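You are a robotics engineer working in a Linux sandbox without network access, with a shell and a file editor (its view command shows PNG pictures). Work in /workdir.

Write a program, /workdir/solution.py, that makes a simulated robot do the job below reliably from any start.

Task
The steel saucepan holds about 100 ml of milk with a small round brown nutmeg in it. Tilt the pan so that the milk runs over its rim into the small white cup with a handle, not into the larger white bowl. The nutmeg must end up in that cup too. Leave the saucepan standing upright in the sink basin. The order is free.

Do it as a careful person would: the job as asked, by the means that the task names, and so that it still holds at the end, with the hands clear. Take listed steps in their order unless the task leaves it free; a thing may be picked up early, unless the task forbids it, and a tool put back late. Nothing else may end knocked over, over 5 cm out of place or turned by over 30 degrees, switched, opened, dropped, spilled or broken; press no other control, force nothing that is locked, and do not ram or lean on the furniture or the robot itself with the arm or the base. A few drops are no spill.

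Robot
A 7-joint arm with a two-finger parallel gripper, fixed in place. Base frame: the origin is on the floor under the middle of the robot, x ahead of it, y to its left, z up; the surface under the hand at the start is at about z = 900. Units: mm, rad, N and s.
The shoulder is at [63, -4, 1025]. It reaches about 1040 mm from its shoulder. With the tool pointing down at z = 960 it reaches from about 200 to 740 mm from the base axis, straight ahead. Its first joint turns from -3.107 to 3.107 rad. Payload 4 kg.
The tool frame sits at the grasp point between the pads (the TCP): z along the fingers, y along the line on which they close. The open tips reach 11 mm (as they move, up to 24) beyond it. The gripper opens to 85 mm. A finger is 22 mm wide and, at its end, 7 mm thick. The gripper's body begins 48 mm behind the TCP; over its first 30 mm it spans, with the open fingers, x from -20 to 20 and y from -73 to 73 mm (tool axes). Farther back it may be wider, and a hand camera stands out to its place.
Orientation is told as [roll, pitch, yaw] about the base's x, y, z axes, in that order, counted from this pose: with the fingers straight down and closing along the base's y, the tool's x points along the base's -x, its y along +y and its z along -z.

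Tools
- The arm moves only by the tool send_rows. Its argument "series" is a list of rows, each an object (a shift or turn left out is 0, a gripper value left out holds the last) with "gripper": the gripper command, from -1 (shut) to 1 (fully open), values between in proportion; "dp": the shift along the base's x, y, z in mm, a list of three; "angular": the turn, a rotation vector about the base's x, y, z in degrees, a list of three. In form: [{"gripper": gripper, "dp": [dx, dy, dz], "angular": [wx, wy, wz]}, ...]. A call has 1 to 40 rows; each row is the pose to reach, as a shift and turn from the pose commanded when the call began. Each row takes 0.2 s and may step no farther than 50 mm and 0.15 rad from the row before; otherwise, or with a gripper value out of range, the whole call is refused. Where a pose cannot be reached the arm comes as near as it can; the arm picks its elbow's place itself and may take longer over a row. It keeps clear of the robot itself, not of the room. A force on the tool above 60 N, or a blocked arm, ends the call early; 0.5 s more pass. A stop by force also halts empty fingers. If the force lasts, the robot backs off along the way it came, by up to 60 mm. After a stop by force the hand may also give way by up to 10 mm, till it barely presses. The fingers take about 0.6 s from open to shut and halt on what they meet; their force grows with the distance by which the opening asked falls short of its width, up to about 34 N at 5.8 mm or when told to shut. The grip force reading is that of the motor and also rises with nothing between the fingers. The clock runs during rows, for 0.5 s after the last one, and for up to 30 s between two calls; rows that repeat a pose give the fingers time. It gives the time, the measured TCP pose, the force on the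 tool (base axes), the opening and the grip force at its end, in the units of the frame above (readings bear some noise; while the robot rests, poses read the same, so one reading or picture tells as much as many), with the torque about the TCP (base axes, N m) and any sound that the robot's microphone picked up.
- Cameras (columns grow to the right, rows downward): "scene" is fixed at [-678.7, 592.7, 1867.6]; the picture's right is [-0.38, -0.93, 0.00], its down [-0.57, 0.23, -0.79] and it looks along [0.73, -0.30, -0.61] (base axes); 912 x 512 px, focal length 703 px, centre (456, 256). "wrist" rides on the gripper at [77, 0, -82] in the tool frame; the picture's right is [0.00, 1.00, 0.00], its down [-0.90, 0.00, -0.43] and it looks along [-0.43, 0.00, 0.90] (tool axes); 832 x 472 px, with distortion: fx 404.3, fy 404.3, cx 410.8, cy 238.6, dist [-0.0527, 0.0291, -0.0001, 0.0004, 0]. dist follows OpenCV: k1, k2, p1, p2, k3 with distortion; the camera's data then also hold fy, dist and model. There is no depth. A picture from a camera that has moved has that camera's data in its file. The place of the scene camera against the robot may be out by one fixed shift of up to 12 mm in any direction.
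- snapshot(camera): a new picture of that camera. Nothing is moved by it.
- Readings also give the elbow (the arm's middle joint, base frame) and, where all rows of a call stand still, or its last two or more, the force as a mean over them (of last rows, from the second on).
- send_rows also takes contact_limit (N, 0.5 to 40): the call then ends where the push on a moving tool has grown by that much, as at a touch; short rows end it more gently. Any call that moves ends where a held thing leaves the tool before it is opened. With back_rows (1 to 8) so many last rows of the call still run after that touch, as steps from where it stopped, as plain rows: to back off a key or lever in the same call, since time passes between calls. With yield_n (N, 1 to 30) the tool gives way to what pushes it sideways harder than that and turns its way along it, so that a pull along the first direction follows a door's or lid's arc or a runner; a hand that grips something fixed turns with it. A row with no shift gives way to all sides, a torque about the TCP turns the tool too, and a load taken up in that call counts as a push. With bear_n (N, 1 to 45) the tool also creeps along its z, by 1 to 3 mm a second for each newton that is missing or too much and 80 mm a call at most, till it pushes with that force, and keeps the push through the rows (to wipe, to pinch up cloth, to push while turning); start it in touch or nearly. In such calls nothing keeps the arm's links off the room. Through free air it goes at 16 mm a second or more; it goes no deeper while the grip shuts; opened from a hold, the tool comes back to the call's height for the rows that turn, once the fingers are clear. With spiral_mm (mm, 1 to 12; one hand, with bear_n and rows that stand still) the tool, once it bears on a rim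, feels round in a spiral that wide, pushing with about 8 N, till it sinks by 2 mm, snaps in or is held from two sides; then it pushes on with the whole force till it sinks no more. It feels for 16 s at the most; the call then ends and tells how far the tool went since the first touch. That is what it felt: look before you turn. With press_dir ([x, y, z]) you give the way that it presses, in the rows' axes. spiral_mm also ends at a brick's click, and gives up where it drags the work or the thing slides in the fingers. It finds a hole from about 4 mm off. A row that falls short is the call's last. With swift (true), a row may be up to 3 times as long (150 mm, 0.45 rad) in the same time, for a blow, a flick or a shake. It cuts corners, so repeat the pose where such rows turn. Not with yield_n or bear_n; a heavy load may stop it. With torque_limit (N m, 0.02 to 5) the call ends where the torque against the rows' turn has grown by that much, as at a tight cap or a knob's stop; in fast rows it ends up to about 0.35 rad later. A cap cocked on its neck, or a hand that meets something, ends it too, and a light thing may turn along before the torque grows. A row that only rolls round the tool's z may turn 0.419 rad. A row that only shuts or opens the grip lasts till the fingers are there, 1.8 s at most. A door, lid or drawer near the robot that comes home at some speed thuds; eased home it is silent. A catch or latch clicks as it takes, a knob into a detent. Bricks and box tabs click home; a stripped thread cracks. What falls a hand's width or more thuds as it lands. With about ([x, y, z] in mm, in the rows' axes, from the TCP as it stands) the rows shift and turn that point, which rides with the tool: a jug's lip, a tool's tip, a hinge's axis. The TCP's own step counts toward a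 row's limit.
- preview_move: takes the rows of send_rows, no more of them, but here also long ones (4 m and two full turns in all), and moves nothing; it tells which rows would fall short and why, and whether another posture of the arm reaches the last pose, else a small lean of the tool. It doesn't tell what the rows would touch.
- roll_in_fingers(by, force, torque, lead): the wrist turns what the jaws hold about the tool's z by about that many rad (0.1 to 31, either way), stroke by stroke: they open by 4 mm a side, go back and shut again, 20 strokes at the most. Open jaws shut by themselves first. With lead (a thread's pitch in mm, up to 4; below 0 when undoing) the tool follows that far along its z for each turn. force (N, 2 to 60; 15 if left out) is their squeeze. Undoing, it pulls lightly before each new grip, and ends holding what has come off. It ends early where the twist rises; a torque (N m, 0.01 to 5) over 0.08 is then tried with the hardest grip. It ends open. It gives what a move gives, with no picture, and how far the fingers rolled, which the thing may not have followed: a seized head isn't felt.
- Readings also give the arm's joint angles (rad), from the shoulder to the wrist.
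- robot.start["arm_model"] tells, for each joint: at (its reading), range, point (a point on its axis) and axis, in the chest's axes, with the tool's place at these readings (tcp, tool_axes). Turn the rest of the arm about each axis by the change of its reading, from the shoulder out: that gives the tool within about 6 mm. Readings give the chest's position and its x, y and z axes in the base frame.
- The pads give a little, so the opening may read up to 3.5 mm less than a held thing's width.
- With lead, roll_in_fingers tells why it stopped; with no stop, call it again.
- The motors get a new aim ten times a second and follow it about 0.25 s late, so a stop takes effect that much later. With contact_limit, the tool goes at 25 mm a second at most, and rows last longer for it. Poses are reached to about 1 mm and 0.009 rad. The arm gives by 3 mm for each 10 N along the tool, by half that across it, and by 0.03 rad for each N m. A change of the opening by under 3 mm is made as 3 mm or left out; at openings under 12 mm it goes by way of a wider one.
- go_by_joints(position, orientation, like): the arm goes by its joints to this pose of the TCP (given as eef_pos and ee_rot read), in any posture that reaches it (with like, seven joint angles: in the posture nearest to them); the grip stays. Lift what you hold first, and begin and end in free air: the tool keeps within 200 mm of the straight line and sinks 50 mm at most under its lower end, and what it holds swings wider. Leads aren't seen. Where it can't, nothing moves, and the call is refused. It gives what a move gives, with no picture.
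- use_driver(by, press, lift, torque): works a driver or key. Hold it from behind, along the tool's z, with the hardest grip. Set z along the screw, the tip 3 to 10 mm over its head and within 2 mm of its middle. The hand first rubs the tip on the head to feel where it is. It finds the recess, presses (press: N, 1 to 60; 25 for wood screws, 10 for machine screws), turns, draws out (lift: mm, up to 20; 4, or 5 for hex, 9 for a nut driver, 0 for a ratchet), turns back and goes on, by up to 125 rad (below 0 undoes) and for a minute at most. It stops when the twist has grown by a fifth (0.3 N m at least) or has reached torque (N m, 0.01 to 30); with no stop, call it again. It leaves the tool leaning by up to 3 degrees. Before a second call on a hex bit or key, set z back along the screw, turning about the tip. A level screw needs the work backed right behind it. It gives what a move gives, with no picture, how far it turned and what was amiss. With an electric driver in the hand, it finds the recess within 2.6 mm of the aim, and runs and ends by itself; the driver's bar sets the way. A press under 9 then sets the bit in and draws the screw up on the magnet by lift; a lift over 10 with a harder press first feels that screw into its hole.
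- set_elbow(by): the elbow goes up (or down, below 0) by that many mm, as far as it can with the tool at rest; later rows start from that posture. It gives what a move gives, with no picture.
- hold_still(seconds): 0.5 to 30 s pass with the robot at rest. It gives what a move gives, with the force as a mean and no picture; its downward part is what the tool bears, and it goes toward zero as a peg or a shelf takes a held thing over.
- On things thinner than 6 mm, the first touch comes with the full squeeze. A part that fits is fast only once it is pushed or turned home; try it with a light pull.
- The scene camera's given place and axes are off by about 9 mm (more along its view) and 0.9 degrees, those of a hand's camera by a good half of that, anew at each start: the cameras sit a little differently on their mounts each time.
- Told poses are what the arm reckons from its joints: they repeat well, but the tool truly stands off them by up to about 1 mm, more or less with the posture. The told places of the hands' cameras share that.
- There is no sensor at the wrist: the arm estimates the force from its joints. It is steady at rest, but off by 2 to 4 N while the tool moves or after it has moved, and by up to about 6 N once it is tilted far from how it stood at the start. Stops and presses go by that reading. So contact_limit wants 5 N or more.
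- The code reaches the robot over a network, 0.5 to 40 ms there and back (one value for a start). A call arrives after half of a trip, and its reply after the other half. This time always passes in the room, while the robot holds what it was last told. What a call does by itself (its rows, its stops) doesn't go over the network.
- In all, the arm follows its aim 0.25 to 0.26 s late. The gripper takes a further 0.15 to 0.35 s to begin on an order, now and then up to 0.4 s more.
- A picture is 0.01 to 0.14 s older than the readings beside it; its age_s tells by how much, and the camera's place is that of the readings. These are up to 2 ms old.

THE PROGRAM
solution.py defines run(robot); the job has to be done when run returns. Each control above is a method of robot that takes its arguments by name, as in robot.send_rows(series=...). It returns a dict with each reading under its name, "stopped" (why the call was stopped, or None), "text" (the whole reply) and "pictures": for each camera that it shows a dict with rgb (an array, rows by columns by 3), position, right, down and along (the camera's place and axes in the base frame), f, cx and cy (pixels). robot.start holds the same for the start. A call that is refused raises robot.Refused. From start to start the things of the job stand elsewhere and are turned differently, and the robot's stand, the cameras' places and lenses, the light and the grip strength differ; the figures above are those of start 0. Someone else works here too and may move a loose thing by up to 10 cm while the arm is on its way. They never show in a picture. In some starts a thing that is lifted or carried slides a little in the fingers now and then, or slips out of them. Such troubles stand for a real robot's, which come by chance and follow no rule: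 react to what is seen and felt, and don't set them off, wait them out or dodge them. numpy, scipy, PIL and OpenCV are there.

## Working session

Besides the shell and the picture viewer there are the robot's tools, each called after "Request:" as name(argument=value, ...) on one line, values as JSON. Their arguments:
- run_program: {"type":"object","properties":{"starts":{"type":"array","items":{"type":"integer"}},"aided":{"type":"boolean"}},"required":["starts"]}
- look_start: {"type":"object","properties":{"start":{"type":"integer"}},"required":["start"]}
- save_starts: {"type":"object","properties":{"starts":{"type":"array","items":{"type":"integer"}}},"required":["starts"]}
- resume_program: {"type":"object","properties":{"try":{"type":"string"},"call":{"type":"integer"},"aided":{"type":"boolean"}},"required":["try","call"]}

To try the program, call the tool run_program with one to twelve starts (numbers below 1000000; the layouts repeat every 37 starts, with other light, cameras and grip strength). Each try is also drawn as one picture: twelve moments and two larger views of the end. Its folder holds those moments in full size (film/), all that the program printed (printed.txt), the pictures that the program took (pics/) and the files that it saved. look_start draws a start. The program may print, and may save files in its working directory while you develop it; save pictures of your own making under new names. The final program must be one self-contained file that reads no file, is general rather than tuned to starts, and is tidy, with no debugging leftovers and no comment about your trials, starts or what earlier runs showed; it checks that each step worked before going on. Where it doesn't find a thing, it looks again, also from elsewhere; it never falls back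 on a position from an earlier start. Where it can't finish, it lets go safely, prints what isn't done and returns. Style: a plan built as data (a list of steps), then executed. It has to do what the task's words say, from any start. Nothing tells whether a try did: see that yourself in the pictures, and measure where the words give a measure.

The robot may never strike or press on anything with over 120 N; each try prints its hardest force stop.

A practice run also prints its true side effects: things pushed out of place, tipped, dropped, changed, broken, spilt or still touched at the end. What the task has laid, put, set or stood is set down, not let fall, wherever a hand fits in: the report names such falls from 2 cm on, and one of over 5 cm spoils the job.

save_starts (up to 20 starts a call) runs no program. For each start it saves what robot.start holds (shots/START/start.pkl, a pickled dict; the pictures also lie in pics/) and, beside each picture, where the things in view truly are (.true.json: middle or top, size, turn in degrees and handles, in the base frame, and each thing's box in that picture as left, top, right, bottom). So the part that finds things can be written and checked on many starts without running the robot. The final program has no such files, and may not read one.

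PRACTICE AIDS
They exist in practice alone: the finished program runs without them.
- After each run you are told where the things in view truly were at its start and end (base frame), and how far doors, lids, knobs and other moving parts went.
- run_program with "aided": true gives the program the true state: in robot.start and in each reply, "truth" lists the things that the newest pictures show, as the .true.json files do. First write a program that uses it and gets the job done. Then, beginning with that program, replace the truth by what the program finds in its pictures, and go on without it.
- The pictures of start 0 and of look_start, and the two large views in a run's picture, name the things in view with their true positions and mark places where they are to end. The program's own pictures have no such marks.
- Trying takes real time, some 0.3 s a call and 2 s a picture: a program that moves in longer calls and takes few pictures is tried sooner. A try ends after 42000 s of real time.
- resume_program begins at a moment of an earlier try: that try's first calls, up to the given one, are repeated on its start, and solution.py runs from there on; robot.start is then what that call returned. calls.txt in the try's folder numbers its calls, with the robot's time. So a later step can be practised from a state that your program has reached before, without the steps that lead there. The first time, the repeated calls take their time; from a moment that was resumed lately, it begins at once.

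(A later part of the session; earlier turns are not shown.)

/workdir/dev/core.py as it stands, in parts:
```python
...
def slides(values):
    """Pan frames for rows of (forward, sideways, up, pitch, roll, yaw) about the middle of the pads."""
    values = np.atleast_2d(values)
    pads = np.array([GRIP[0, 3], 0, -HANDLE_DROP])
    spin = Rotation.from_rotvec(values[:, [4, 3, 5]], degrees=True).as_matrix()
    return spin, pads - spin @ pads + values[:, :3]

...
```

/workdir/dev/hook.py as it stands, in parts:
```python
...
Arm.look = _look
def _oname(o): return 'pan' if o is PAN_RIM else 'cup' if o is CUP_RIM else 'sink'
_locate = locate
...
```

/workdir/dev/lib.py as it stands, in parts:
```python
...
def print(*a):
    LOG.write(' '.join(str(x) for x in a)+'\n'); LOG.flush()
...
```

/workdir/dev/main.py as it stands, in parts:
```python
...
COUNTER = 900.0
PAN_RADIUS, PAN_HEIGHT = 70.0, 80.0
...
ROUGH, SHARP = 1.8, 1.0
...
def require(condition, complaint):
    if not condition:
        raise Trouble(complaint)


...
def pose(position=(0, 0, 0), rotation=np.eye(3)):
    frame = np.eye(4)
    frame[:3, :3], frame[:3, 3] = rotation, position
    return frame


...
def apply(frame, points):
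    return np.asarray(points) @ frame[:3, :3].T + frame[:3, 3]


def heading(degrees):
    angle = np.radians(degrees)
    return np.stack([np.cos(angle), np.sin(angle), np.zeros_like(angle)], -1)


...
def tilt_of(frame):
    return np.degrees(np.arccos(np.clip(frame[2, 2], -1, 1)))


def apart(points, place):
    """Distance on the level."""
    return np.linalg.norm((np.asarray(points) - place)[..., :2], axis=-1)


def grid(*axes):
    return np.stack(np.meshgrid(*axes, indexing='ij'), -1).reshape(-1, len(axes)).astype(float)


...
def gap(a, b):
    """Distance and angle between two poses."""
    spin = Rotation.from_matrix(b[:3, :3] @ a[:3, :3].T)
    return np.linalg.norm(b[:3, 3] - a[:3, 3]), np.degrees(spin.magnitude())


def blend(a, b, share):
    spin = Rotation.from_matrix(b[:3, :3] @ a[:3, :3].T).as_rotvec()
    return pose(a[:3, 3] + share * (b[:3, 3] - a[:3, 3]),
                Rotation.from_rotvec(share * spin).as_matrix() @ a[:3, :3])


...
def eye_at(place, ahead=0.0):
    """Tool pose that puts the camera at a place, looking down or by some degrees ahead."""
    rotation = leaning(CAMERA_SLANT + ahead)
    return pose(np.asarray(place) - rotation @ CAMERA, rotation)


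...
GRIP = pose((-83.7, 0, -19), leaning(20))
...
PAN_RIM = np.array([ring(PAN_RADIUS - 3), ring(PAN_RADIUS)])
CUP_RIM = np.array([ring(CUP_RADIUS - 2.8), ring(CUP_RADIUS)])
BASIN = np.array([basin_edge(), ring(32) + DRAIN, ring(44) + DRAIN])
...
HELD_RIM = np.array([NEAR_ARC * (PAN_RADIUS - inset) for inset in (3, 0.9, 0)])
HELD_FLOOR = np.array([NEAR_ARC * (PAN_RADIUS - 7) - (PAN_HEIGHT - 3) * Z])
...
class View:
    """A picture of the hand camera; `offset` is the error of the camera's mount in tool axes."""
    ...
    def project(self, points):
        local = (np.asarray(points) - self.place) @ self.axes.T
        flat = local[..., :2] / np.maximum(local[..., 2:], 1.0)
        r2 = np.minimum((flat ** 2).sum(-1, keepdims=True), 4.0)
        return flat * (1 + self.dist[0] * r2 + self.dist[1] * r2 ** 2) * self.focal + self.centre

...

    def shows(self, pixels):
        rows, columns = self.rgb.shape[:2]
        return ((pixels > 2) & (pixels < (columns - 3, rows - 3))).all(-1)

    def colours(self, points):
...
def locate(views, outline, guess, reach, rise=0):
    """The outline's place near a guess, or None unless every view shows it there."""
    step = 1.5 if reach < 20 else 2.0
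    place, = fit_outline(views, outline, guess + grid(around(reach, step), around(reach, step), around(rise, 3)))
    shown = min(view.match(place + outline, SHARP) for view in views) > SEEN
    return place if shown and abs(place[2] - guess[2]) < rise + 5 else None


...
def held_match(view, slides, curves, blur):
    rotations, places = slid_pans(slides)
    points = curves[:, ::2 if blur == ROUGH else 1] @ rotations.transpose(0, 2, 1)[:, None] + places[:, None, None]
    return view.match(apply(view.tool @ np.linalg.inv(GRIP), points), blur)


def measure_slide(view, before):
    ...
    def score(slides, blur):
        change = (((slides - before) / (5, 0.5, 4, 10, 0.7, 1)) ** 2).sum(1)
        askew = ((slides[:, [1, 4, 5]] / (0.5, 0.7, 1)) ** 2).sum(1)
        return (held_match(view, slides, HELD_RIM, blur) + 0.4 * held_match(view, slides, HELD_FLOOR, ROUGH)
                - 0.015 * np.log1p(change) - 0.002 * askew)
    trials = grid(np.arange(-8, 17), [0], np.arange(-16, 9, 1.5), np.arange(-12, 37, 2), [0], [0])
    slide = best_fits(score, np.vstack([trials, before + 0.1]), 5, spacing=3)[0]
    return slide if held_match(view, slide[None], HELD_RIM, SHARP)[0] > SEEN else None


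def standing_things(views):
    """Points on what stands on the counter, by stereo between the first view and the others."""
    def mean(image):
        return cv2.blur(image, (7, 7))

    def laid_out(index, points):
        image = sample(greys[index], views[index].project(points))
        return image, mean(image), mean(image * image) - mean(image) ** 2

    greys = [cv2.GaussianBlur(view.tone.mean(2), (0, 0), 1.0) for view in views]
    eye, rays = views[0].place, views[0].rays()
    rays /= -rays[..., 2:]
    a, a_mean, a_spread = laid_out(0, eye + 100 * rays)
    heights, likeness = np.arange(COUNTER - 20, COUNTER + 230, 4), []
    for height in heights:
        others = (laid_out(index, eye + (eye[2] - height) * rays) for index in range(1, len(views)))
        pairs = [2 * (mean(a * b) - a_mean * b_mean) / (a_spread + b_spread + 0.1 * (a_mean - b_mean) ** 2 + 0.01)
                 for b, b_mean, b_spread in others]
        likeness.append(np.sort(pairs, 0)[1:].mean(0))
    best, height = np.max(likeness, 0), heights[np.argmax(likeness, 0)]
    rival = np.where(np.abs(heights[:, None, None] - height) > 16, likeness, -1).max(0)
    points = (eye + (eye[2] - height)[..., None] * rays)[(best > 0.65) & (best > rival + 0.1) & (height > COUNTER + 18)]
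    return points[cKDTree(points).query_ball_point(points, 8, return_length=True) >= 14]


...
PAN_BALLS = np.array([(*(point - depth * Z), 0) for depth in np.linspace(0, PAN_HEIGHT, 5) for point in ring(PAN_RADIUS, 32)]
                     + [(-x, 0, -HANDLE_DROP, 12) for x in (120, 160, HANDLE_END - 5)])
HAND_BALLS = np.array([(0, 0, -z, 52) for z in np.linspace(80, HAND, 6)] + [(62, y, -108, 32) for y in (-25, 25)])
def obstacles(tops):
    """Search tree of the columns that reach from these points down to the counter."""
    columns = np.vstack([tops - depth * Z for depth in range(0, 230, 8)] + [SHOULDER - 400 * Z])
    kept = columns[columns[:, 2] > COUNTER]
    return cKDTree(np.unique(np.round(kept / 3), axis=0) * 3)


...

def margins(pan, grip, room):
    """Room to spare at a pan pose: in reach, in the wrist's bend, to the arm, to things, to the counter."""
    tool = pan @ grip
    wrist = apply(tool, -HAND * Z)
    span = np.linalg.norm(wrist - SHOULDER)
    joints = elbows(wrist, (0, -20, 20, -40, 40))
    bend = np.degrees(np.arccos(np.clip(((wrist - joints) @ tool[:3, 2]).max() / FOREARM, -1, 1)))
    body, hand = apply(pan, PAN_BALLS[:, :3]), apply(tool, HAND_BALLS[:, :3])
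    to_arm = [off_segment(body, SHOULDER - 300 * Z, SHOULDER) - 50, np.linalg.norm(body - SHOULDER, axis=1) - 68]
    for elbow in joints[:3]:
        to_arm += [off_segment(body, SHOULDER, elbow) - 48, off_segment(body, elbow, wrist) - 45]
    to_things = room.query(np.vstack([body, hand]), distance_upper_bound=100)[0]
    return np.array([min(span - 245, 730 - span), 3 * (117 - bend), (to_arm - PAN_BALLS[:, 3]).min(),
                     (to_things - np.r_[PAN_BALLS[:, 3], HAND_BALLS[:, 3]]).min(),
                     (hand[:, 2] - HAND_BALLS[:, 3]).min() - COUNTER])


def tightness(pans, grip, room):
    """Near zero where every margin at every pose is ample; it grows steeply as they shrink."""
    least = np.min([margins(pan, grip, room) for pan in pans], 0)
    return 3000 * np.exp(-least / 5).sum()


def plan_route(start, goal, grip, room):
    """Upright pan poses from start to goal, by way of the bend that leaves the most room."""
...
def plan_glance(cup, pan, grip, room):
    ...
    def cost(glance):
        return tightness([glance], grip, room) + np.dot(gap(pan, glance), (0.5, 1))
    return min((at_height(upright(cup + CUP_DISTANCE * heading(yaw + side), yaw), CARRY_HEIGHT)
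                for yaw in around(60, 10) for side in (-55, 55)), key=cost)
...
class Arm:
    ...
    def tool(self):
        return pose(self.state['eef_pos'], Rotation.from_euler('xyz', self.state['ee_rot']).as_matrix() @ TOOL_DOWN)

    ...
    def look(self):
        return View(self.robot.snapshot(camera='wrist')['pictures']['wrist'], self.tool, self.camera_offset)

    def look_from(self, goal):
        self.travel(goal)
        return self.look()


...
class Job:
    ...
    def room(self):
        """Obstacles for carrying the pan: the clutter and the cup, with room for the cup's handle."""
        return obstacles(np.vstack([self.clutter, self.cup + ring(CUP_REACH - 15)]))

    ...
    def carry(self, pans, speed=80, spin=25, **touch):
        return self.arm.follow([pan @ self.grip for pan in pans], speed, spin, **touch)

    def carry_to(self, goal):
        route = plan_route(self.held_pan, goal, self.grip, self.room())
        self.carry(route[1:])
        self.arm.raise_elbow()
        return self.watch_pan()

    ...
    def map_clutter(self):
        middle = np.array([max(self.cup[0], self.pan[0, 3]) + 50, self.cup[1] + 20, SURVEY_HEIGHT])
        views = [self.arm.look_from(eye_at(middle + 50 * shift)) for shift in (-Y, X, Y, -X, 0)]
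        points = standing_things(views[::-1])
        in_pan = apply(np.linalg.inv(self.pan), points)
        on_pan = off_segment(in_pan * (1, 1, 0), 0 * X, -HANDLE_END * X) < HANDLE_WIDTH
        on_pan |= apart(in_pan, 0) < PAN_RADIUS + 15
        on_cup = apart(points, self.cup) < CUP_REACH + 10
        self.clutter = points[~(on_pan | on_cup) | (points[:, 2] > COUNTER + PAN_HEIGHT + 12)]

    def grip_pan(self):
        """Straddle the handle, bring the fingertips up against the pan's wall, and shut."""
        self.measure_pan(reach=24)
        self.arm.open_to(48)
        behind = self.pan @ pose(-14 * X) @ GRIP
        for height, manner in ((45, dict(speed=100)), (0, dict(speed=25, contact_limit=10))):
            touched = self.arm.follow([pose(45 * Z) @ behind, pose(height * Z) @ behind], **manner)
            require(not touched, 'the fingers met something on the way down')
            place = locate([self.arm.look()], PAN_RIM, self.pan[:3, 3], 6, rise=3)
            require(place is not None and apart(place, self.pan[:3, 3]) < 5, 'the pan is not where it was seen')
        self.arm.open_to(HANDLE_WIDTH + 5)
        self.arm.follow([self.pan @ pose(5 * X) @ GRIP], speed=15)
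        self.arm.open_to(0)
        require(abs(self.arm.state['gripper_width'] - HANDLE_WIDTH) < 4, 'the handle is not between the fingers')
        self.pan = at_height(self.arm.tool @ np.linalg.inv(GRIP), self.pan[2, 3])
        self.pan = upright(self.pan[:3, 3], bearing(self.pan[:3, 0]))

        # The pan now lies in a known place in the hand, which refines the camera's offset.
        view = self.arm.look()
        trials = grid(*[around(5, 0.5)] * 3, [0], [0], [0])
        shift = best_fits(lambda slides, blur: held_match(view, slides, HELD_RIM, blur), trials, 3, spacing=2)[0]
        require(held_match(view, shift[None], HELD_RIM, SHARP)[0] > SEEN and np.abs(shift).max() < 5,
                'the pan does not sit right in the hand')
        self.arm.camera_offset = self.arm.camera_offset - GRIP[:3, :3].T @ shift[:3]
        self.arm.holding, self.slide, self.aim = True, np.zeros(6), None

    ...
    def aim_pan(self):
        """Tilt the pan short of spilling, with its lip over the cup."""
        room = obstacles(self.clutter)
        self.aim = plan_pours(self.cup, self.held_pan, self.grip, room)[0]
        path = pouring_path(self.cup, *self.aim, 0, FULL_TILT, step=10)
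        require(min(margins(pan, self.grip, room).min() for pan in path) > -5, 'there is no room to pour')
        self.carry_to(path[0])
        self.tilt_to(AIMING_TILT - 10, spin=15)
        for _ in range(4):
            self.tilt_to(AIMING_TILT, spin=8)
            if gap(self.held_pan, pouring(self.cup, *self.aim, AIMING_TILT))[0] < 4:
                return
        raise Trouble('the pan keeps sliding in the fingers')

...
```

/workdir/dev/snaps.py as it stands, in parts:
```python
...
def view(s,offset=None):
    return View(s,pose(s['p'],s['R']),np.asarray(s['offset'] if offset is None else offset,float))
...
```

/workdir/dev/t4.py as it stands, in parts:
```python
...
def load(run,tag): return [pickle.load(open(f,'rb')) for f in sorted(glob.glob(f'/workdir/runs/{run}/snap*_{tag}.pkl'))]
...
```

```bash
cd /workdir/dev; cp main.py main_v1.py; python3 - <<'EOF'
s=open('main.py').read()
def rep(a,b):
    global s
    assert s.count(a)==1,(s.count(a),a)
    s=s.replace(a,b)

# slide fit
rep("""        askew = ((slides[:, [1, 4, 5]] / (0.5, 0.7, 1)) ** 2).sum(1)
        return (held_match(view, slides, HELD_RIM, blur) + 0.4 * held_match(view, slides, HELD_FLOOR, ROUGH)
                - 0.015 * np.log1p(change) - 0.002 * askew)
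    trials = grid(np.arange(-8, 17), [0], np.arange(-16, 9, 1.5), np.arange(-12, 37, 2), [0], [0])
""","""        askew = ((slides[:, [1, 4, 5]] / (0.5, 0.7, 1)) ** 2).sum(1)
        uphill = (np.maximum(slides[:, [2, 3]] * (1, -1) - 0.5, 0) ** 2).sum(1)
        return (held_match(view, slides, HELD_RIM, blur) + 0.4 * held_match(view, slides, HELD_FLOOR, ROUGH)
                - 0.015 * np.log1p(change) - 0.002 * askew - 0.005 * uphill)
    trials = grid(np.arange(-4, 17), [0], np.arange(-15, 3, 1.5), np.arange(-4, 37, 2), [0], [0])
    trials = trials[np.abs(trials[:, 0] - 0.3 * trials[:, 3]) < 8]
""")

# stereo
rep("""    points = (eye + (eye[2] - height)[..., None] * rays)[(best > 0.65) & (best > rival + 0.1) & (height > COUNTER + 18)]
    return""","""    points = eye + (eye[2] - height)[..., None] * rays
    shown = [view.shows(view.project(points), border=12) for view in views]
    sure = shown[0] & (np.sum(shown, 0) >= len(views) - 1) & (best > 0.65) & (best > rival + 0.1)
    points = points[sure & (height > COUNTER + 18)]
    return""")
rep("""    def shows(self, pixels):
        rows, columns = self.rgb.shape[:2]
        return ((pixels > 2) & (pixels < (columns - 3, rows - 3))).all(-1)
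""","""    def shows(self, pixels, border=2):
        rows, columns = self.rgb.shape[:2]
        return ((pixels > border) & (pixels < (columns - 1 - border, rows - 1 - border))).all(-1)
""")
rep("""        views = [self.arm.look_from(eye_at(middle + 50 * shift)) for shift in (-Y, X, Y, -X, 0)]
""","""        shifts = [*(50 * heading(np.array([245, 335, 20, 110]))), 0]
        views = [self.arm.look_from(eye_at(middle + shift)) for shift in shifts]
""")

# margins
rep("""    return cKDTree(np.unique(np.round(kept / 3), axis=0) * 3)
""","""    return cKDTree(kept[np.unique(np.round(kept / 6), axis=0, return_index=True)[1]])
""")
rep("""def margins(pan, grip, room):
""","""def off_pan(points, pan):
    \"\"\"Distances from the pan's body, below zero inside it.\"\"\"
    local = (points - pan[:3, 3]) @ pan[:3, :3]
    out = np.array([apart(local, 0) - PAN_RADIUS, np.abs(local[:, 2] + PAN_HEIGHT / 2) - PAN_HEIGHT / 2])
    return np.hypot(*np.maximum(out, 0)) + np.minimum(out.max(0), 0)


def margins(pan, grip, room):
""")
rep("""    to_things = room.query(np.vstack([body, hand]), distance_upper_bound=100)[0]
    return np.array([min(span - 245, 730 - span), 3 * (117 - bend), (to_arm - PAN_BALLS[:, 3]).min(),
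                     (to_things - np.r_[PAN_BALLS[:, 3], HAND_BALLS[:, 3]]).min(),
                     (hand[:, 2] - HAND_BALLS[:, 3]).min() - COUNTER])
""","""    to_things = np.r_[off_pan(room.data, pan), room.query(hand, distance_upper_bound=100)[0] - HAND_BALLS[:, 3]]
    return np.array([min(span - 245, 730 - span), 3 * (117 - bend), (to_arm - PAN_BALLS[:, 3]).min(),
                     to_things.min(), (hand[:, 2] - HAND_BALLS[:, 3]).min() - COUNTER])


def least_margins(pans, grip, room):
    return np.min([margins(pan, grip, room) for pan in pans], 0)
""")
rep("""    least = np.min([margins(pan, grip, room) for pan in pans], 0)
    return 3000 * np.exp(-least / 5).sum()
""","""    return 3000 * np.exp(-least_margins(pans, grip, room) / 5).sum()
""")
rep("""        return tightness([glance], grip, room) + np.dot(gap(pan, glance), (0.5, 1))
""","""        way_there = [blend(pan, glance, share) for share in np.linspace(0.2, 1, 5)]
        return tightness(way_there, grip, room) + np.dot(gap(pan, glance), (0.5, 1))
""")
rep("""        route = plan_route(self.held_pan, goal, self.grip, self.room())
        self.carry(route[1:])
""","""        room = self.room()
        route = plan_route(self.held_pan, goal, self.grip, room)
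        needed = np.minimum(margins(route[0], self.grip, room), 2) - 2
        require((least_margins(route, self.grip, room) >= needed).all(), 'there is no room to carry the pan')
        self.carry(route[1:])
""")
rep("""        require(min(margins(pan, self.grip, room).min() for pan in path) > -5, 'there is no room to pour')
""","""        require(least_margins(path, self.grip, room).min() > -4, 'there is no room to pour')
""")

# grip checks with near arc
rep("""        behind = self.pan @ pose(-14 * X) @ GRIP
""","""        behind, near_rim = self.pan @ pose(-14 * X) @ GRIP, HELD_RIM @ self.pan[:3, :3].T
""")
rep("""            place = locate([self.arm.look()], PAN_RIM, self.pan[:3, 3], 6, rise=3)
""","""            place = locate([self.arm.look()], near_rim, self.pan[:3, 3], 6, rise=3)
""")
open('main.py','w').write(s)
h=open('hook.py').read()
h=h.replace("'cup' if o is CUP_RIM else 'sink'","'cup' if o is CUP_RIM else 'sink' if o is BASIN else 'near'")
open('hook.py','w').write(h)
EOF
cat main.py hook.py > ../solution.py; ls /tmp/cal.pkl; time python3 t2.py
```

```text
/tmp/cal.pkl
{'name': 'soap dispenser', 'centre': [540.0, 80.0, 968.0], 'size': [78.0, 50.0, 137.0], 'yaw': -90.0, 'tilt': 0, 'foot_top_z': [900.0, 1037.0], 'box': [448, 169, 482, 227]} {'name': 'soap dispenser pump', 'centre': [540.0, 90.0, 1058.0], 'handles': [[540.0, 80.0, 1065.0]], 'moves': 'slides', 'axis': [0.0, 0.0, -1.0], 'now': -0.0, 'shut_open': [0.0, 13.0], 'box': [449, 157, 471, 171]} [300.0, 230.0, 940.0]
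0 300 [  -6 -200] gl 0 aim [-90  15] [99 56 32 99 97] true 99 route [90 99 99 27] 79
1 300 [  29 -154] gl 10 aim [-95  15] [99 43 40 99 97] true 99 route [70 99 71 27] 94
2 350 [ -21 -153] gl 0 aim [-85  15] [99 44 40 44 97] true 43 route [99 99 99 27] 99
3 400 [ 121 -167] gl 40 aim [-90 -45] [99 78 37 35 56] true 36 route [99 99 99 27] 66
4 350 [ 111 -256] gl 40 aim [-95 -15] [99 30 22 20 97] true 26 route [78 99 91 20] 27
5 350 [  35 -128] gl 20 aim [-100  -45] [30 99 43 99 56] true 99 route [99 99 99 27] 99
6 400 [ 132 -129] gl 60 aim [-95 -45] [99 99 66 24 56] true 25 route [99 99 99 27] 51
7 350 [  85 -197] gl 20 aim [-100  -15] [99 66 37 52 97] true 53 route [99 99 99 27] 50
8 400 [ 138 -231] gl 50 aim [-85 -60] [99 67 32 17 23] true 21 route [99 99 99 25] 34
9 300 [ 127 -175] gl 40 aim [-90 -15] [99 69 34 25 97] true 25 route [87 99 99 27] 59
10 350 [  60 -198] gl 20 aim [-115  -45] [67 99 34 37 56] true 45 route [94 99 99 26] 46
11 350 [  72 -164] gl 30 aim [-105  -45] [53 99 45 68 56] true 68 route [99 99 99 26] 75
12 400 [  97 -193] gl 30 aim [-95 -45] [99 99 41 51 56] true 51 route [99 99 99 27] 66
13 350 [  82 -207] gl 20 aim [-105  -45] [92 99 31 38 56] true 44 route [99 99 99 27] 48
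14 400 [ -19 -148] gl 0 aim [-110  -45] [38 99 34 99 56] true 99 route [99 99 99 26] 99
15 350 [ 127 -199] gl 30 aim [-90 -45] [99 84 25 30 56] true 28 route [99 99 99 27] 38
16 300 [ 131 -245] gl 40 aim [-90 -15] [99 40 17 14 97] true 15 route [65 99 68 15] 24
17 350 [   4 -184] gl 0 aim [-115  -30] [32 99 37 92 81] true 99 route [99 99 99 26] 76
18 400 [  34 -196] gl 10 aim [-105  -45] [84 99 36 86 56] true 92 route [99 99 99 27] 70
19 300 [ 150 -239] gl 50 aim [-85 -30] [99 43 11 11 81] true 9 route [65 99 70 11] 20
20 350 [   3 -243] gl 0 aim [-135  -30] [40 99 41 26 81] true 32 route [84 99 94 26] 38
21 350 [ 126 -136] gl 50 aim [-90 -45] [99 99 38 31 56] true 29 route [99 99 99 26] 67
22 350 [  75 -180] gl 30 aim [-105  -45] [67 99 39 58 56] true 59 route [99 99 99 26] 68
23 350 [  66 -273] gl 20 aim [-105  -15] [99 67 34 34 97] true 41 route [94 99 99 27] 42
24 400 [   7 -246] gl 0 aim [-110  -45] [47 99 41 82 56] true 90 route [99 99 99 26] 55
25 400 [  92 -174] gl 30 aim [-85 -45] [99 97 39 62 56] true 63 route [99 99 99 26] 81
26 300 [  -6 -269] gl 0 aim [-95  15] [99 35 25 99 97] true 99 route [65 99 61 27] 66
27 300 [  57 -256] gl 20 aim [-110    0] [99 47 31 31 99] true 39 route [61 99 54 27] 40
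28 350 [  37 -232] gl 10 aim [-115  -45] [46 99 33 43 56] true 52 route [95 99 99 27] 53
29 300 [ 156 -184] gl 40 aim [-85 -30] [99 45 13  4 81] true 5 route [89 99 99 27] 42
30 350 [  98 -180] gl 30 aim [-95 -45] [95 99 40 53 56] true 52 route [99 99 99 27] 73
31 300 [  -9 -208] gl 0 aim [-95  15] [99 61 33 99 97] true 99 route [85 98 99 27] 79
32 400 [  24 -261] gl 0 aim [-110  -45] [66 99 40 63 56] true 70 route [99 99 99 26] 36
33 300 [  23 -237] gl 0 aim [-125  -30] [34 99 28 30 81] true 37 route [74 99 77 27] 41
34 300 [ 107 -237] gl 30 aim [-95 -15] [99 75 30 28 97] true 32 route [87 99 99 27] 37
35 350 [  70 -164] gl 30 aim [-95 -45] [66 99 40 82 56] true 80 route [99 99 99 27] 99
36 300 [   2 -173] gl 0 aim [-90  15] [99 67 41 99 97] true 99 route [99 93 99 27] 82
real	0m57.241s
user	0m56.368s
sys	0m0.541s
```

Request:
run_program(starts=[29,19,16,1,6,8], aided=true)

```text
start 29: the program ran to its end; ended at 78 s after 51 calls; force stops 0; side effects: saucepan is still touched; picture: runs/011_start29/film.png
truly, at the start (base frame, mm): saucepan middle [300.0, 130.0, 940.0], turned 180.0 degrees; cup middle [442.0, -47.0, 935.0], turned 153.0 degrees; sink bowl inside top [440.0, 490.0, 732.0], turned -90.0 degrees; nutmeg middle [371.0, 130.0, 913.0], turned -90.0 degrees; soap dispenser pump middle [540.0, -10.0, 1058.0], slid to -0.0 (shut 0.0, open 13.0); soap dispenser middle [540.0, -20.0, 968.0], turned -90.0 degrees; bowl middle [500.0, -271.0, 949.0], turned -90.0 degrees; lid middle [600.0, 90.0, 984.0], turned -90.0 degrees; honey jar middle [600.0, 90.0, 944.0], turned -90.0 degrees; glass middle [485.0, -370.0, 964.0], turned -90.0 degrees; draining tray middle [560.0, -355.0, 917.0], turned -90.0 degrees; glass middle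 [615.0, -370.0, 964.0], turned -90.0 degrees; sponge middle [600.0, 200.0, 916.0]
truly, at the end (base frame, mm): saucepan middle [301.0, 131.0, 956.0], turned 179.0 degrees; cup middle [442.0, -47.0, 935.0], turned 153.0 degrees; sink bowl inside top [440.0, 490.0, 732.0], turned -90.0 degrees; nutmeg middle [393.0, 131.0, 918.0], turned -91.0 degrees; soap dispenser middle [540.0, -20.0, 968.0], turned -90.0 degrees; soap dispenser pump middle [540.0, -10.0, 1058.0], slid to -0.0 (shut 0.0, open 13.0); lid middle [600.0, 90.0, 984.0], turned -90.0 degrees; honey jar middle [600.0, 90.0, 944.0], turned -90.0 degrees; sponge middle [600.0, 200.0, 916.0]; pink cloth middle [202.0, 529.0, 908.0], its own corners [[172.0, 710.0, 903.0], [175.0, 352.0, 903.0], [175.0, 351.0, 909.0], [174.0, 704.0, 909.0]], 60% lying open
truly, parts that move: soap dispenser pump slides from 0 (shut) to 13 (open) mm: -0 at the start, -0 to -0 on the way, -0 at the end; tap spout turns from 0 (shut) to 60 (open) degrees: 0 at the start, 0 to 0 on the way, 0 at the end; tap lever turns from 0 (shut) to 40 (open) degrees: 0 at the start, 0 to 0 on the way, 0 at the end
Could not check the place of the cup: there is no room to carry the pan.
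Could not let go: a pose was out of reach.
Not done: check the place of the cup, bring the lip over the cup, pour the milk, pour the nutmeg, stand the pan in the sink, see the pan upright and empty, see the milk in the cup

start 19: the program ran to its end; ended at 144 s after 77 calls; force stops 0; side effects: none; picture: runs/011_start19/film.png
truly, at the start (base frame, mm): saucepan middle [300.0, 180.0, 940.0], turned 180.0 degrees; cup middle [435.0, -61.0, 935.0], turned -171.0 degrees; sink bowl inside top [440.0, 540.0, 732.0], turned -90.0 degrees; nutmeg middle [372.0, 180.0, 913.0], turned -90.0 degrees; soap dispenser pump middle [540.0, 40.0, 1058.0], slid to -0.0 (shut 0.0, open 13.0); bowl middle [500.0, -221.0, 949.0], turned -90.0 degrees; soap dispenser middle [540.0, 30.0, 968.0], turned -90.0 degrees; glass middle [485.0, -320.0, 964.0], turned -90.0 degrees; lid middle [600.0, 140.0, 984.0], turned -90.0 degrees; draining tray middle [560.0, -305.0, 917.0], turned -90.0 degrees; glass middle [485.0, -405.0, 964.0], turned -90.0 degrees; honey jar middle [600.0, 140.0, 944.0], turned -90.0 degrees
truly, at the end (base frame, mm): saucepan middle [418.0, 538.0, 772.0], turned -109.0 degrees; cup middle [435.0, -61.0, 935.0], turned -171.0 degrees; sink bowl inside top [440.0, 540.0, 732.0], turned -90.0 degrees; soap dispenser pump middle [540.0, 40.0, 1058.0], slid to -0.0 (shut 0.0, open 13.0); soap dispenser middle [540.0, 30.0, 968.0], turned -90.0 degrees; bowl middle [500.0, -221.0, 949.0], turned -90.0 degrees; lid middle [600.0, 140.0, 984.0], turned -90.0 degrees; glass middle [485.0, -320.0, 964.0], turned -90.0 degrees; honey jar middle [600.0, 140.0, 944.0], turned -90.0 degrees; draining tray middle [560.0, -305.0,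 917.0], turned -90.0 degrees; glass middle [615.0, -320.0, 964.0], turned -90.0 degrees; glass middle [485.0, -405.0, 964.0], turned -90.0 degrees; sponge middle [600.0, 250.0, 916.0]; glass middle [615.0, -405.0, 964.0], turned -90.0 degrees
truly, parts that move: soap dispenser pump slides from 0 (shut) to 13 (open) mm: -0 at the start, -0 to -0 on the way, -0 at the end; tap spout turns from 0 (shut) to 60 (open) degrees: 0 at the start, 0 to 0 on the way, 0 at the end; tap lever turns from 0 (shut) to 40 (open) degrees: 0 at the start, 0 to 0 on the way, 0 at the end
Done: the milk and the nutmeg are poured, and the pan stands in the sink.

start 16: the program ran to its end; ended at 146 s after 80 calls; force stops 0; side effects: none; picture: runs/011_start16/film.png
truly, at the start (base frame, mm): saucepan middle [300.0, 180.0, 940.0], turned -180.0 degrees; cup middle [416.0, -70.0, 935.0], turned -162.0 degrees; sink bowl inside top [440.0, 540.0, 732.0], turned -90.0 degrees; nutmeg middle [371.0, 180.0, 913.0], turned -90.0 degrees; pink cloth middle [202.0, 579.0, 908.0], its own corners [[172.0, 760.0, 903.0], [175.0, 402.0, 903.0], [175.0, 401.0, 909.0], [174.0, 754.0, 909.0]], 60% lying open
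truly, at the end (base frame, mm): saucepan middle [422.0, 534.0, 772.0], turned -111.0 degrees; cup middle [416.0, -70.0, 935.0], turned -162.0 degrees; sink bowl inside top [440.0, 540.0, 732.0], turned -90.0 degrees; soap dispenser pump middle [540.0, 40.0, 1058.0], slid to -0.0 (shut 0.0, open 13.0); soap dispenser middle [540.0, 30.0, 968.0], turned -90.0 degrees; bowl middle [500.0, -221.0, 949.0], turned -90.0 degrees; glass middle [485.0, -320.0, 964.0], turned -90.0 degrees; lid middle [600.0, 140.0, 984.0], turned -90.0 degrees; honey jar middle [600.0, 140.0, 944.0], turned -90.0 degrees; draining tray middle [560.0, -305.0, 917.0], turned -90.0 degrees; glass middle [615.0, -320.0, 964.0], turned -90.0 degrees; glass middle [485.0, -405.0, 964.0], turned -90.0 degrees; sponge middle [600.0, 250.0, 916.0]; glass middle [615.0, -405.0, 964.0], turned -90.0 degrees
truly, parts that move: soap dispenser pump slides from 0 (shut) to 13 (open) mm: -0 at the start, -0 to -0 on the way, -0 at the end; tap spout turns from 0 (shut) to 60 (open) degrees: 0 at the start, 0 to 0 on the way, 0 at the end; tap lever turns from 0 (shut) to 40 (open) degrees: 0 at the start, 0 to 0 on the way, 0 at the end
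Done: the milk and the nutmeg are poured, and the pan stands in the sink.

start 1: the program ran to its end; ended at 146 s after 79 calls; force stops 0; side effects: none; picture: runs/011_start1/film.png
truly, at the start (base frame, mm): saucepan middle [300.0, 130.0, 940.0], turned -180.0 degrees; cup middle [339.0, -36.0, 935.0], turned -51.0 degrees; sink bowl inside top [440.0, 490.0, 732.0], turned -90.0 degrees; nutmeg middle [371.0, 130.0, 913.0], turned -90.0 degrees; soap dispenser pump middle [540.0, -10.0, 1058.0], slid to -0.0 (shut 0.0, open 13.0); lid middle [600.0, 90.0, 984.0], turned -90.0 degrees; soap dispenser middle [540.0, -20.0, 968.0], turned -90.0 degrees; honey jar middle [600.0, 90.0, 944.0], turned -90.0 degrees; sponge middle [600.0, 200.0, 916.0]; bowl middle [500.0, -271.0, 949.0], turned -90.0 degrees
truly, at the end (base frame, mm): saucepan middle [414.0, 484.0, 772.0], turned -110.0 degrees; cup middle [339.0, -36.0, 935.0], turned -51.0 degrees; sink bowl inside top [440.0, 490.0, 732.0], turned -90.0 degrees; soap dispenser pump middle [540.0, -10.0, 1058.0], slid to -0.0 (shut 0.0, open 13.0); soap dispenser middle [540.0, -20.0, 968.0], turned -90.0 degrees; lid middle [600.0, 90.0, 984.0], turned -90.0 degrees; bowl middle [500.0, -271.0, 949.0], turned -90.0 degrees; cutlery drawer middle [373.0, -84.0, 767.0], slid to 0.0 (shut 0.0, open 343.0); honey jar middle [600.0, 90.0, 944.0], turned -90.0 degrees; glass middle [485.0, -370.0, 964.0], turned -90.0 degrees; sponge middle [600.0, 200.0, 916.0]
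truly, parts that move: soap dispenser pump slides from 0 (shut) to 13 (open) mm: -0 at the start, -0 to -0 on the way, -0 at the end; tap spout turns from 0 (shut) to 60 (open) degrees: 0 at the start, 0 to 0 on the way, 0 at the end; cutlery drawer slides from 0 (shut) to 343 (open) mm: 0 at the start, 0 to 0 on the way, 0 at the end; tap lever turns from 0 (shut) to 40 (open) degrees: 0 at the start, 0 to 0 on the way, 0 at the end; second drawer slides from 0 (shut) to 343 (open) mm: 0 at the start, 0 to 0 on the way, 0 at the end; left sink door turns from 0 (shut) to 100 (open) degrees: 0 at the start, 0 to 0 on the way, 0 at the end; right sink door turns from 0 (shut) to 100 (open) degrees: 0 at the start, 0 to 0 on the way, 0 at the end
Done: the milk and the nutmeg are poured, and the pan stands in the sink.

start 6: the program ran to its end; ended at 133 s after 75 calls; force stops 0; side effects: none; picture: runs/011_start6/film.png
truly, at the start (base frame, mm): saucepan middle [400.0, 180.0, 940.0], turned 180.0 degrees; cup middle [547.0, 50.0, 935.0], turned -2.0 degrees; sink bowl inside top [540.0, 540.0, 732.0], turned -90.0 degrees; nutmeg middle [472.0, 180.0, 913.0], turned -90.0 degrees; pink cloth middle [302.0, 579.0, 908.0], its own corners [[272.0, 760.0, 903.0], [275.0, 402.0, 903.0], [275.0, 401.0, 909.0], [274.0, 754.0, 909.0]], 60% lying open
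truly, at the end (base frame, mm): saucepan middle [518.0, 538.0, 772.0], turned -110.0 degrees; cup middle [547.0, 49.0, 935.0], turned -2.0 degrees; sink bowl inside top [540.0, 540.0, 732.0], turned -90.0 degrees; soap dispenser pump middle [640.0, 40.0, 1058.0], slid to -0.0 (shut 0.0, open 13.0); soap dispenser middle [640.0, 30.0, 969.0], turned -90.0 degrees; lid middle [700.0, 140.0, 984.0], turned -90.0 degrees; honey jar middle [700.0, 140.0, 944.0], turned -90.0 degrees; bowl middle [600.0, -221.0, 949.0], turned -90.0 degrees; sponge middle [700.0, 250.0, 916.0]; draining tray middle [660.0, -305.0, 917.0], turned -90.0 degrees
truly, parts that move: soap dispenser pump slides from 0 (shut) to 13 (open) mm: -0 at the start, -0 to -0 on the way, -0 at the end; tap spout turns from 0 (shut) to 60 (open) degrees: 0 at the start, 0 to 0 on the way, 0 at the end; tap lever turns from 0 (shut) to 40 (open) degrees: 0 at the start, 0 to 0 on the way, 0 at the end
Done: the milk and the nutmeg are poured, and the pan stands in the sink.

start 8: the program ran to its end; ended at 81 s after 52 calls; force stops 0; side effects: saucepan is still touched; picture: runs/011_start8/film.png
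truly, at the start (base frame, mm): saucepan middle [400.0, 180.0, 940.0], turned 180.0 degrees; cup middle [525.0, -43.0, 935.0], turned 148.0 degrees; sink bowl inside top [540.0, 540.0, 732.0], turned -90.0 degrees; nutmeg middle [472.0, 180.0, 913.0], turned -90.0 degrees; soap dispenser pump middle [640.0, 40.0, 1058.0], slid to -0.0 (shut 0.0, open 13.0); bowl middle [600.0, -221.0, 949.0], turned -90.0 degrees; soap dispenser middle [640.0, 30.0, 968.0], turned -90.0 degrees; glass middle [585.0, -320.0, 964.0], turned -90.0 degrees; lid middle [700.0, 140.0, 984.0], turned -90.0 degrees; honey jar middle [700.0, 140.0, 944.0], turned -90.0 degrees; draining tray middle [660.0, -305.0, 917.0], turned -90.0 degrees; glass middle [585.0, -405.0, 964.0], turned -90.0 degrees
truly, at the end (base frame, mm): saucepan middle [401.0, 163.0, 962.0], turned 166.0 degrees; cup middle [525.0, -43.0, 935.0], turned 148.0 degrees; sink bowl inside top [540.0, 540.0, 732.0], turned -90.0 degrees; nutmeg middle [464.0, 150.0, 924.0], turned -117.0 degrees; soap dispenser pump middle [640.0, 40.0, 1058.0], slid to -0.0 (shut 0.0, open 13.0); soap dispenser middle [640.0, 30.0, 968.0], turned -90.0 degrees; lid middle [700.0, 140.0, 984.0], turned -90.0 degrees; honey jar middle [700.0, 140.0, 944.0], turned -90.0 degrees; sponge middle [700.0, 250.0, 916.0]; pink cloth middle [302.0, 579.0, 908.0], its own corners [[272.0, 760.0, 903.0], [275.0, 402.0, 903.0], [275.0, 401.0, 909.0], [274.0, 754.0, 909.0]], 60% lying open
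truly, parts that move: soap dispenser pump slides from 0 (shut) to 13 (open) mm: -0 at the start, -0 to -0 on the way, -0 at the end; tap spout turns from 0 (shut) to 60 (open) degrees: 0 at the start, 0 to 0 on the way, 0 at the end; tap lever turns from 0 (shut) to 40 (open) degrees: 0 at the start, 0 to 0 on the way, 0 at the end
Could not bring the lip over the cup: the rim of the held pan is not seen.
Could not let go: a pose was out of reach.
Not done: bring the lip over the cup, pour the milk, pour the nutmeg, stand the pan in the sink, see the pan upright and empty, see the milk in the cup
```

```bash
cd /workdir; for r in 011_start29 011_start8; do echo == $r; sed -n '/STEP map_clutter/,$p' runs/$r/log.txt | cut -c1-260; done
```

```text
== 011_start29
STEP map_clutter 45.2 cpu 3.07 offset [-3.0, 1.6, 9.9] cuperr [-0.2, 1.8]
  st 51.0 rows12 [304.2, 130.7, 1119.9] [-0.002, 0.536, -3.136] F [-0.6, -1.8, 2.5] w 85.2 q [0.709, -0.387, -0.147, 2.042, 0.374, 1.14, -0.946] el [-58.0, -108.1, 1414.0] 
 look 15 None
LOC grip_pan pan [368.8, 131.0, 980.0] [0.68] ok
HANDLE -0.5
  st 52.8 rows2 [304.2, 130.7, 1120.0] [-0.002, 0.536, -3.135] F [-0.5, -1.8, 2.5] w 48.0 q [0.709, -0.389, -0.147, 2.042, 0.374, 1.14, -0.946] el [-58.0, -108.1, 1414.0] 
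  st 54.9 rows8 [270.7, 131.9, 1006.5] [0.005, 0.346, 3.138] F [-0.3, -1.0, 1.9] w 48.0 q [0.7, -0.276, -0.14, 2.276, 0.278, 0.927, -0.986] el [-24.9, -78.9, 1429.1] 
 look 16 None
LOC grip_pan near [370.1, 130.6, 980.8] [0.64] ok
  st 58.0 rows12 [271.8, 132.2, 960.6] [0.0, 0.354, 3.128] F [-0.6, -0.4, 2.8] w 48.0 q [0.665, -0.199, -0.188, 2.4, 0.347, 0.735, -1.103] el [-3.0, -57.0, 1437.0] 
 look 17 None
LOC grip_pan near [370.2, 131.4, 983.0] [0.54] ok
  st 59.4 rows2 [271.9, 132.4, 960.8] [-0.005, 0.351, 3.128] F [-2.0, -1.6, 2.2] w 27.3 q [0.665, -0.202, -0.18, 2.4, 0.339, 0.733, -1.089] el [-3.8, -57.1, 1437.1] 
  st 61.7 rows9 [289.6, 131.2, 961.2] [0.004, 0.345, 3.133] F [-2.7, -0.5, 1.4] w 27.3 q [0.648, -0.166, -0.136, 2.372, 0.344, 0.719, -1.028] el [6.9, -47.0, 1440.0] 
  st 63.2 rows2 [289.8, 131.1, 961.4] [0.003, 0.344, 3.133] F [0.3, 0.7, 2.7] w 21.7 q [0.648, -0.166, -0.136, 2.37, 0.342, 0.721, -1.028] el [6.9, -47.0, 1440.0] 
 look 18 None
STEP grip_pan 63.2 cpu 0.47 offset [-3.1, 2.7, 11.0] cuperr [-0.2, 1.8]
  st 66.0 rows6 [289.8, 131.3, 980.1] [0.0, 0.344, 3.133] F [-0.6, -0.6, -1.4] w 22.0 q [0.653, -0.202, -0.12, 2.325, 0.305, 0.792, -0.972] el [-5.1, -56.3, 1437.1] 
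  st 67.5 rows4 [289.7, 131.5, 1004.8] [-0.002, 0.351, 3.131] F [1.0, 1.2, -4.9] w 22.0 q [0.702, -0.244, -0.082, 2.265, 0.293, 0.888, -0.951] el [-15.1, -70.1, 1433.1] 
 look 19 None
SLIDE lift_pan [1.5, -0.8, -14.1, 3.3, -0.0, 0.2] 0.62
STEP lift_pan 67.5 cpu 0.4 offset [-3.1, 2.7, 11.0] cuperr [-0.2, 1.8]
ROUTE via [435.0, 230.0, 1013.0] 10 to [494.0, 91.0, 1022.0] 20 [66.0, 217.0, 95.0, -12.0, 122.0] 1.81
TROUBLE check_cup there is no room to carry the pan
ROUTE via [335.0, 210.0, 1013.0] 0 to [374.0, 130.0, 1022.0] -1 [66.0, 197.0, 92.0, 7.0, 122.0] 0.79
  st 74.0 rows14 [288.0, 132.0, 1016.9] [0.0, 0.414, 3.128] F [-0.5, -0.2, -3.4] w 22.0 q [0.672, -0.284, -0.164, 2.271, 0.335, 0.901, -1.026] el [-30.1, -78.0, 1427.9] 
 look 20 None
SLIDE let_go [3.9, -0.5, -15.7, 21.0, 0.3, 0.4] 0.64
  st 76.9 rows6 [283.3, 132.0, 992.2] [0.0, 0.717, 3.128] F [-2.8, -2.3, -0.3] w 22.0 q [0.524, -0.305, -0.628, 2.515, 0.763, 0.721, -1.717] el [-49.1, -70.9, 1425.1] 
 look 21 None
SLIDE let_go [4.3, -0.3, -15.8, 28.1, 0.2, 0.2] 0.67
  st 78.3 rows4 [283.1, 131.6, 990.6] [0.011, 0.747, 3.132] F [-1.1, -1.2, -1.5] w 22.0 q [0.38, -0.323, -0.764, 2.532, 0.775, 0.684, -1.742] el [-65.1, -57.9, 1421.9] 
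== 011_start8
STEP map_clutter 43.1 cpu 3.09 offset [0.6, -1.5, -2.0] cuperr [-4.7, 2.5]
  st 49.0 rows12 [401.8, 177.6, 1119.7] [-0.005, 0.529, -3.133] F [0.5, -0.1, -1.2] w 85.1 q [0.569, -0.127, -0.154, 1.873, 0.374, 1.011, -0.853] el [17.1, -34.2, 1442.1] 
 look 15 None
LOC grip_pan pan [467.0, 178.0, 980.0] [0.63] ok
HANDLE -1.0
  st 50.4 rows2 [401.8, 177.6, 1120.0] [-0.005, 0.529, -3.133] F [0.4, 0.0, -1.2] w 47.9 q [0.569, -0.129, -0.154, 1.873, 0.374, 1.011, -0.852] el [17.1, -34.2, 1442.1] 
  st 52.5 rows8 [369.4, 180.4, 1006.3] [0.007, 0.355, 3.129] F [1.8, -1.4, -0.4] w 47.9 q [0.562, -0.003, -0.171, 2.068, 0.326, 0.843, -0.935] el [61.0, -6.0, 1446.1] 
 look 16 None
LOC grip_pan near [466.8, 178.0, 981.3] [0.71] ok
  st 55.6 rows12 [369.4, 179.4, 960.8] [-0.002, 0.349, 3.126] F [0.6, 0.2, -1.2] w 47.9 q [0.562, 0.063, -0.168, 2.169, 0.391, 0.684, -1.021] el [83.9, 8.9, 1445.0] 
 look 17 None
LOC grip_pan near [466.2, 177.9, 981.5] [0.73] ok
  st 57.2 rows2 [369.4, 179.3, 960.8] [-0.002, 0.349, 3.126] F [0.5, 0.2, -1.2] w 27.2 q [0.562, 0.063, -0.168, 2.169, 0.391, 0.684, -1.021] el [83.9, 8.9, 1445.0] 
  st 59.5 rows9 [388.1, 180.1, 961.1] [-0.002, 0.346, 3.121] F [-0.7, 1.2, -1.0] w 27.2 q [0.538, 0.098, -0.152, 2.129, 0.379, 0.682, -0.974] el [96.9, 16.1, 1443.9] 
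  st 60.8 rows2 [388.3, 180.1, 961.4] [-0.002, 0.344, 3.121] F [1.0, 1.3, -0.3] w 21.6 q [0.538, 0.098, -0.152, 2.128, 0.377, 0.686, -0.974] el [96.9, 16.1, 1443.9] 
 look 18 None
STEP grip_pan 60.8 cpu 0.51 offset [2.7, -2.8, 0.2] cuperr [-4.7, 2.5]
  st 62.8 rows6 [388.1, 179.6, 981.5] [-0.002, 0.351, 3.122] F [1.4, 0.5, -4.1] w 22.1 q [0.531, 0.061, -0.157, 2.093, 0.346, 0.745, -0.93] el [84.0, 8.0, 1445.2] 
  st 64.4 rows4 [388.4, 180.1, 1003.1] [0.003, 0.351, 3.122] F [1.0, 0.2, -5.5] w 22.1 q [0.529, 0.035, -0.161, 2.04, 0.321, 0.824, -0.901] el [73.9, 2.0, 1445.1] 
 look 19 None
SLIDE lift_pan [6.5, 0.4, -15.9, 12.0, 0.4, -0.3] 0.61
STEP lift_pan 64.4 cpu 0.31 offset [2.7, -2.8, 0.2] cuperr [-4.7, 2.5]
ROUTE via [500.0, 138.0, 1005.0] 19 to [521.0, 99.0, 1022.0] 40 [67.0, 243.0, 178.0, 27.0, 100.0] 0.03
  st 68.6 rows14 [450.5, 39.0, 1016.0] [0.01, 0.558, -2.444] F [1.6, -0.3, -4.5] w 22.1 q [1.497, -0.435, 1.365, 2.149, 0.187, 0.618, 0.52] el [57.8, -172.1, 1409.0] 
 look 20 None
SLIDE check_cup [8.0, 0.5, -15.5, 30.2, 0.0, 0.4] 0.6
LOC check_cup cup [532.0, -49.2, 971.0] [0.6] ok
STEP check_cup 68.6 cpu 0.66 offset [2.7, -2.8, 0.2] cuperr [-5.4, 2.2]
POUR [-66.0, -45.0] [39.0, 60.0, 70.0, 37.0, 96.0] 0.89
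ROUTE via [576.0, 212.0, 1000.0] 25 to [472.0, 86.0, 1005.0] -21 [8.0, 279.0, 182.0, 23.0, 85.0] 2.49
  st 78.1 rows23 [382.4, 119.4, 997.7] [-0.005, 0.885, 2.785] F [-0.3, 3.2, -3.6] w 22.1 q [3.025, -0.206, 1.817, 2.443, -1.868, -1.178, 0.71] el [140.9, 4.0, 1437.9] 
 look 21 None
SLIDE aim_pan None None
 look 22 None
SLIDE aim_pan None None
TROUBLE aim_pan the rim of the held pan is not seen
ROUTE via [472.0, 173.0, 1015.0] -10 to [472.0, 178.0, 1022.0] -1 [30.0, 279.0, 182.0, 29.0, 98.0] 0.1
  st 80.6 rows9 [380.4, 168.4, 1003.2] [-0.005, 0.862, 2.897] F [0.6, 0.3, -4.6] w 22.1 q [3.067, -0.351, 1.669, 2.375, -1.852, -1.337, 0.73] el [198.9, 2.0, 1422.0] 
```

```bash
cd /workdir/dev; cat > t6.py <<'EOF'
import pickle,glob,sys,numpy as np
from scipy.optimize import least_squares
exec(open('main.py').read())
ims=[]
for run,ns in [(a.split(':')[0],a.split(':')[1].split(',')) for a in sys.argv[1:]]:
    for n in ns:
        f=glob.glob(f'../runs/{run}/snap{int(n):02d}_*.pkl')[0]; s=pickle.load(open(f,'rb'))
        t=next((t for t in s['truth'] if t['name']=='saucepan'),None)
        v=View(s,pose(s['p'],s['R']),s['offset'])
        nominal=v.tool@np.linalg.inv(GRIP)
        print(run,n,s['tag'],t and (t['centre'],t['tilt'],t['size']),'nominal',apply(nominal,(-70,0,-40)).round(),round(tilt_of(nominal),1))
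        im=v.rgb.copy()
        for p in v.project(apply(nominal,HELD_RIM[2][::4])): cv2.circle(im,tuple(int(x) for x in p),1,(255,0,0),-1)
        cv2.putText(im,f'{run} {n}',(5,20),0,0.7,(255,255,0),2)
        ims.append(im)
while len(ims)%2: ims.append(ims[0]*0)
cv2.imwrite('m.png',np.vstack([np.hstack(ims[i:i+2]) for i in range(0,len(ims),2)])[:,:,::-1])
EOF
python3 t6.py 011_start29:18,19,20 011_start8:18,19,20
```

```text
011_start29 18 grip_pan ([304.0, 131.0, 940.0], 0, [280.0, 140.0, 80.0]) nominal [303. 131. 940.] 0.3
011_start29 19 lift_pan ([304.0, 132.0, 966.0], 0, [280.0, 140.0, 80.0]) nominal [303. 131. 984.] 0.2
011_start29 20 let_go ([297.0, 132.0, 978.0], 17, [280.0, 140.0, 80.0]) nominal [303. 132. 997.] 3.7
011_start8 18 grip_pan ([403.0, 180.0, 940.0], 0, [280.0, 140.0, 80.0]) nominal [402. 180. 940.] 0.3
011_start8 19 lift_pan ([403.0, 180.0, 960.0], 9, [280.0, 140.0, 80.0]) nominal [402. 180. 982.] 0.2
011_start8 20 check_cup ([463.0, 48.0, 974.0], 15, [280.0, 140.0, 80.0]) nominal [464.  50. 998.] 12.0
```

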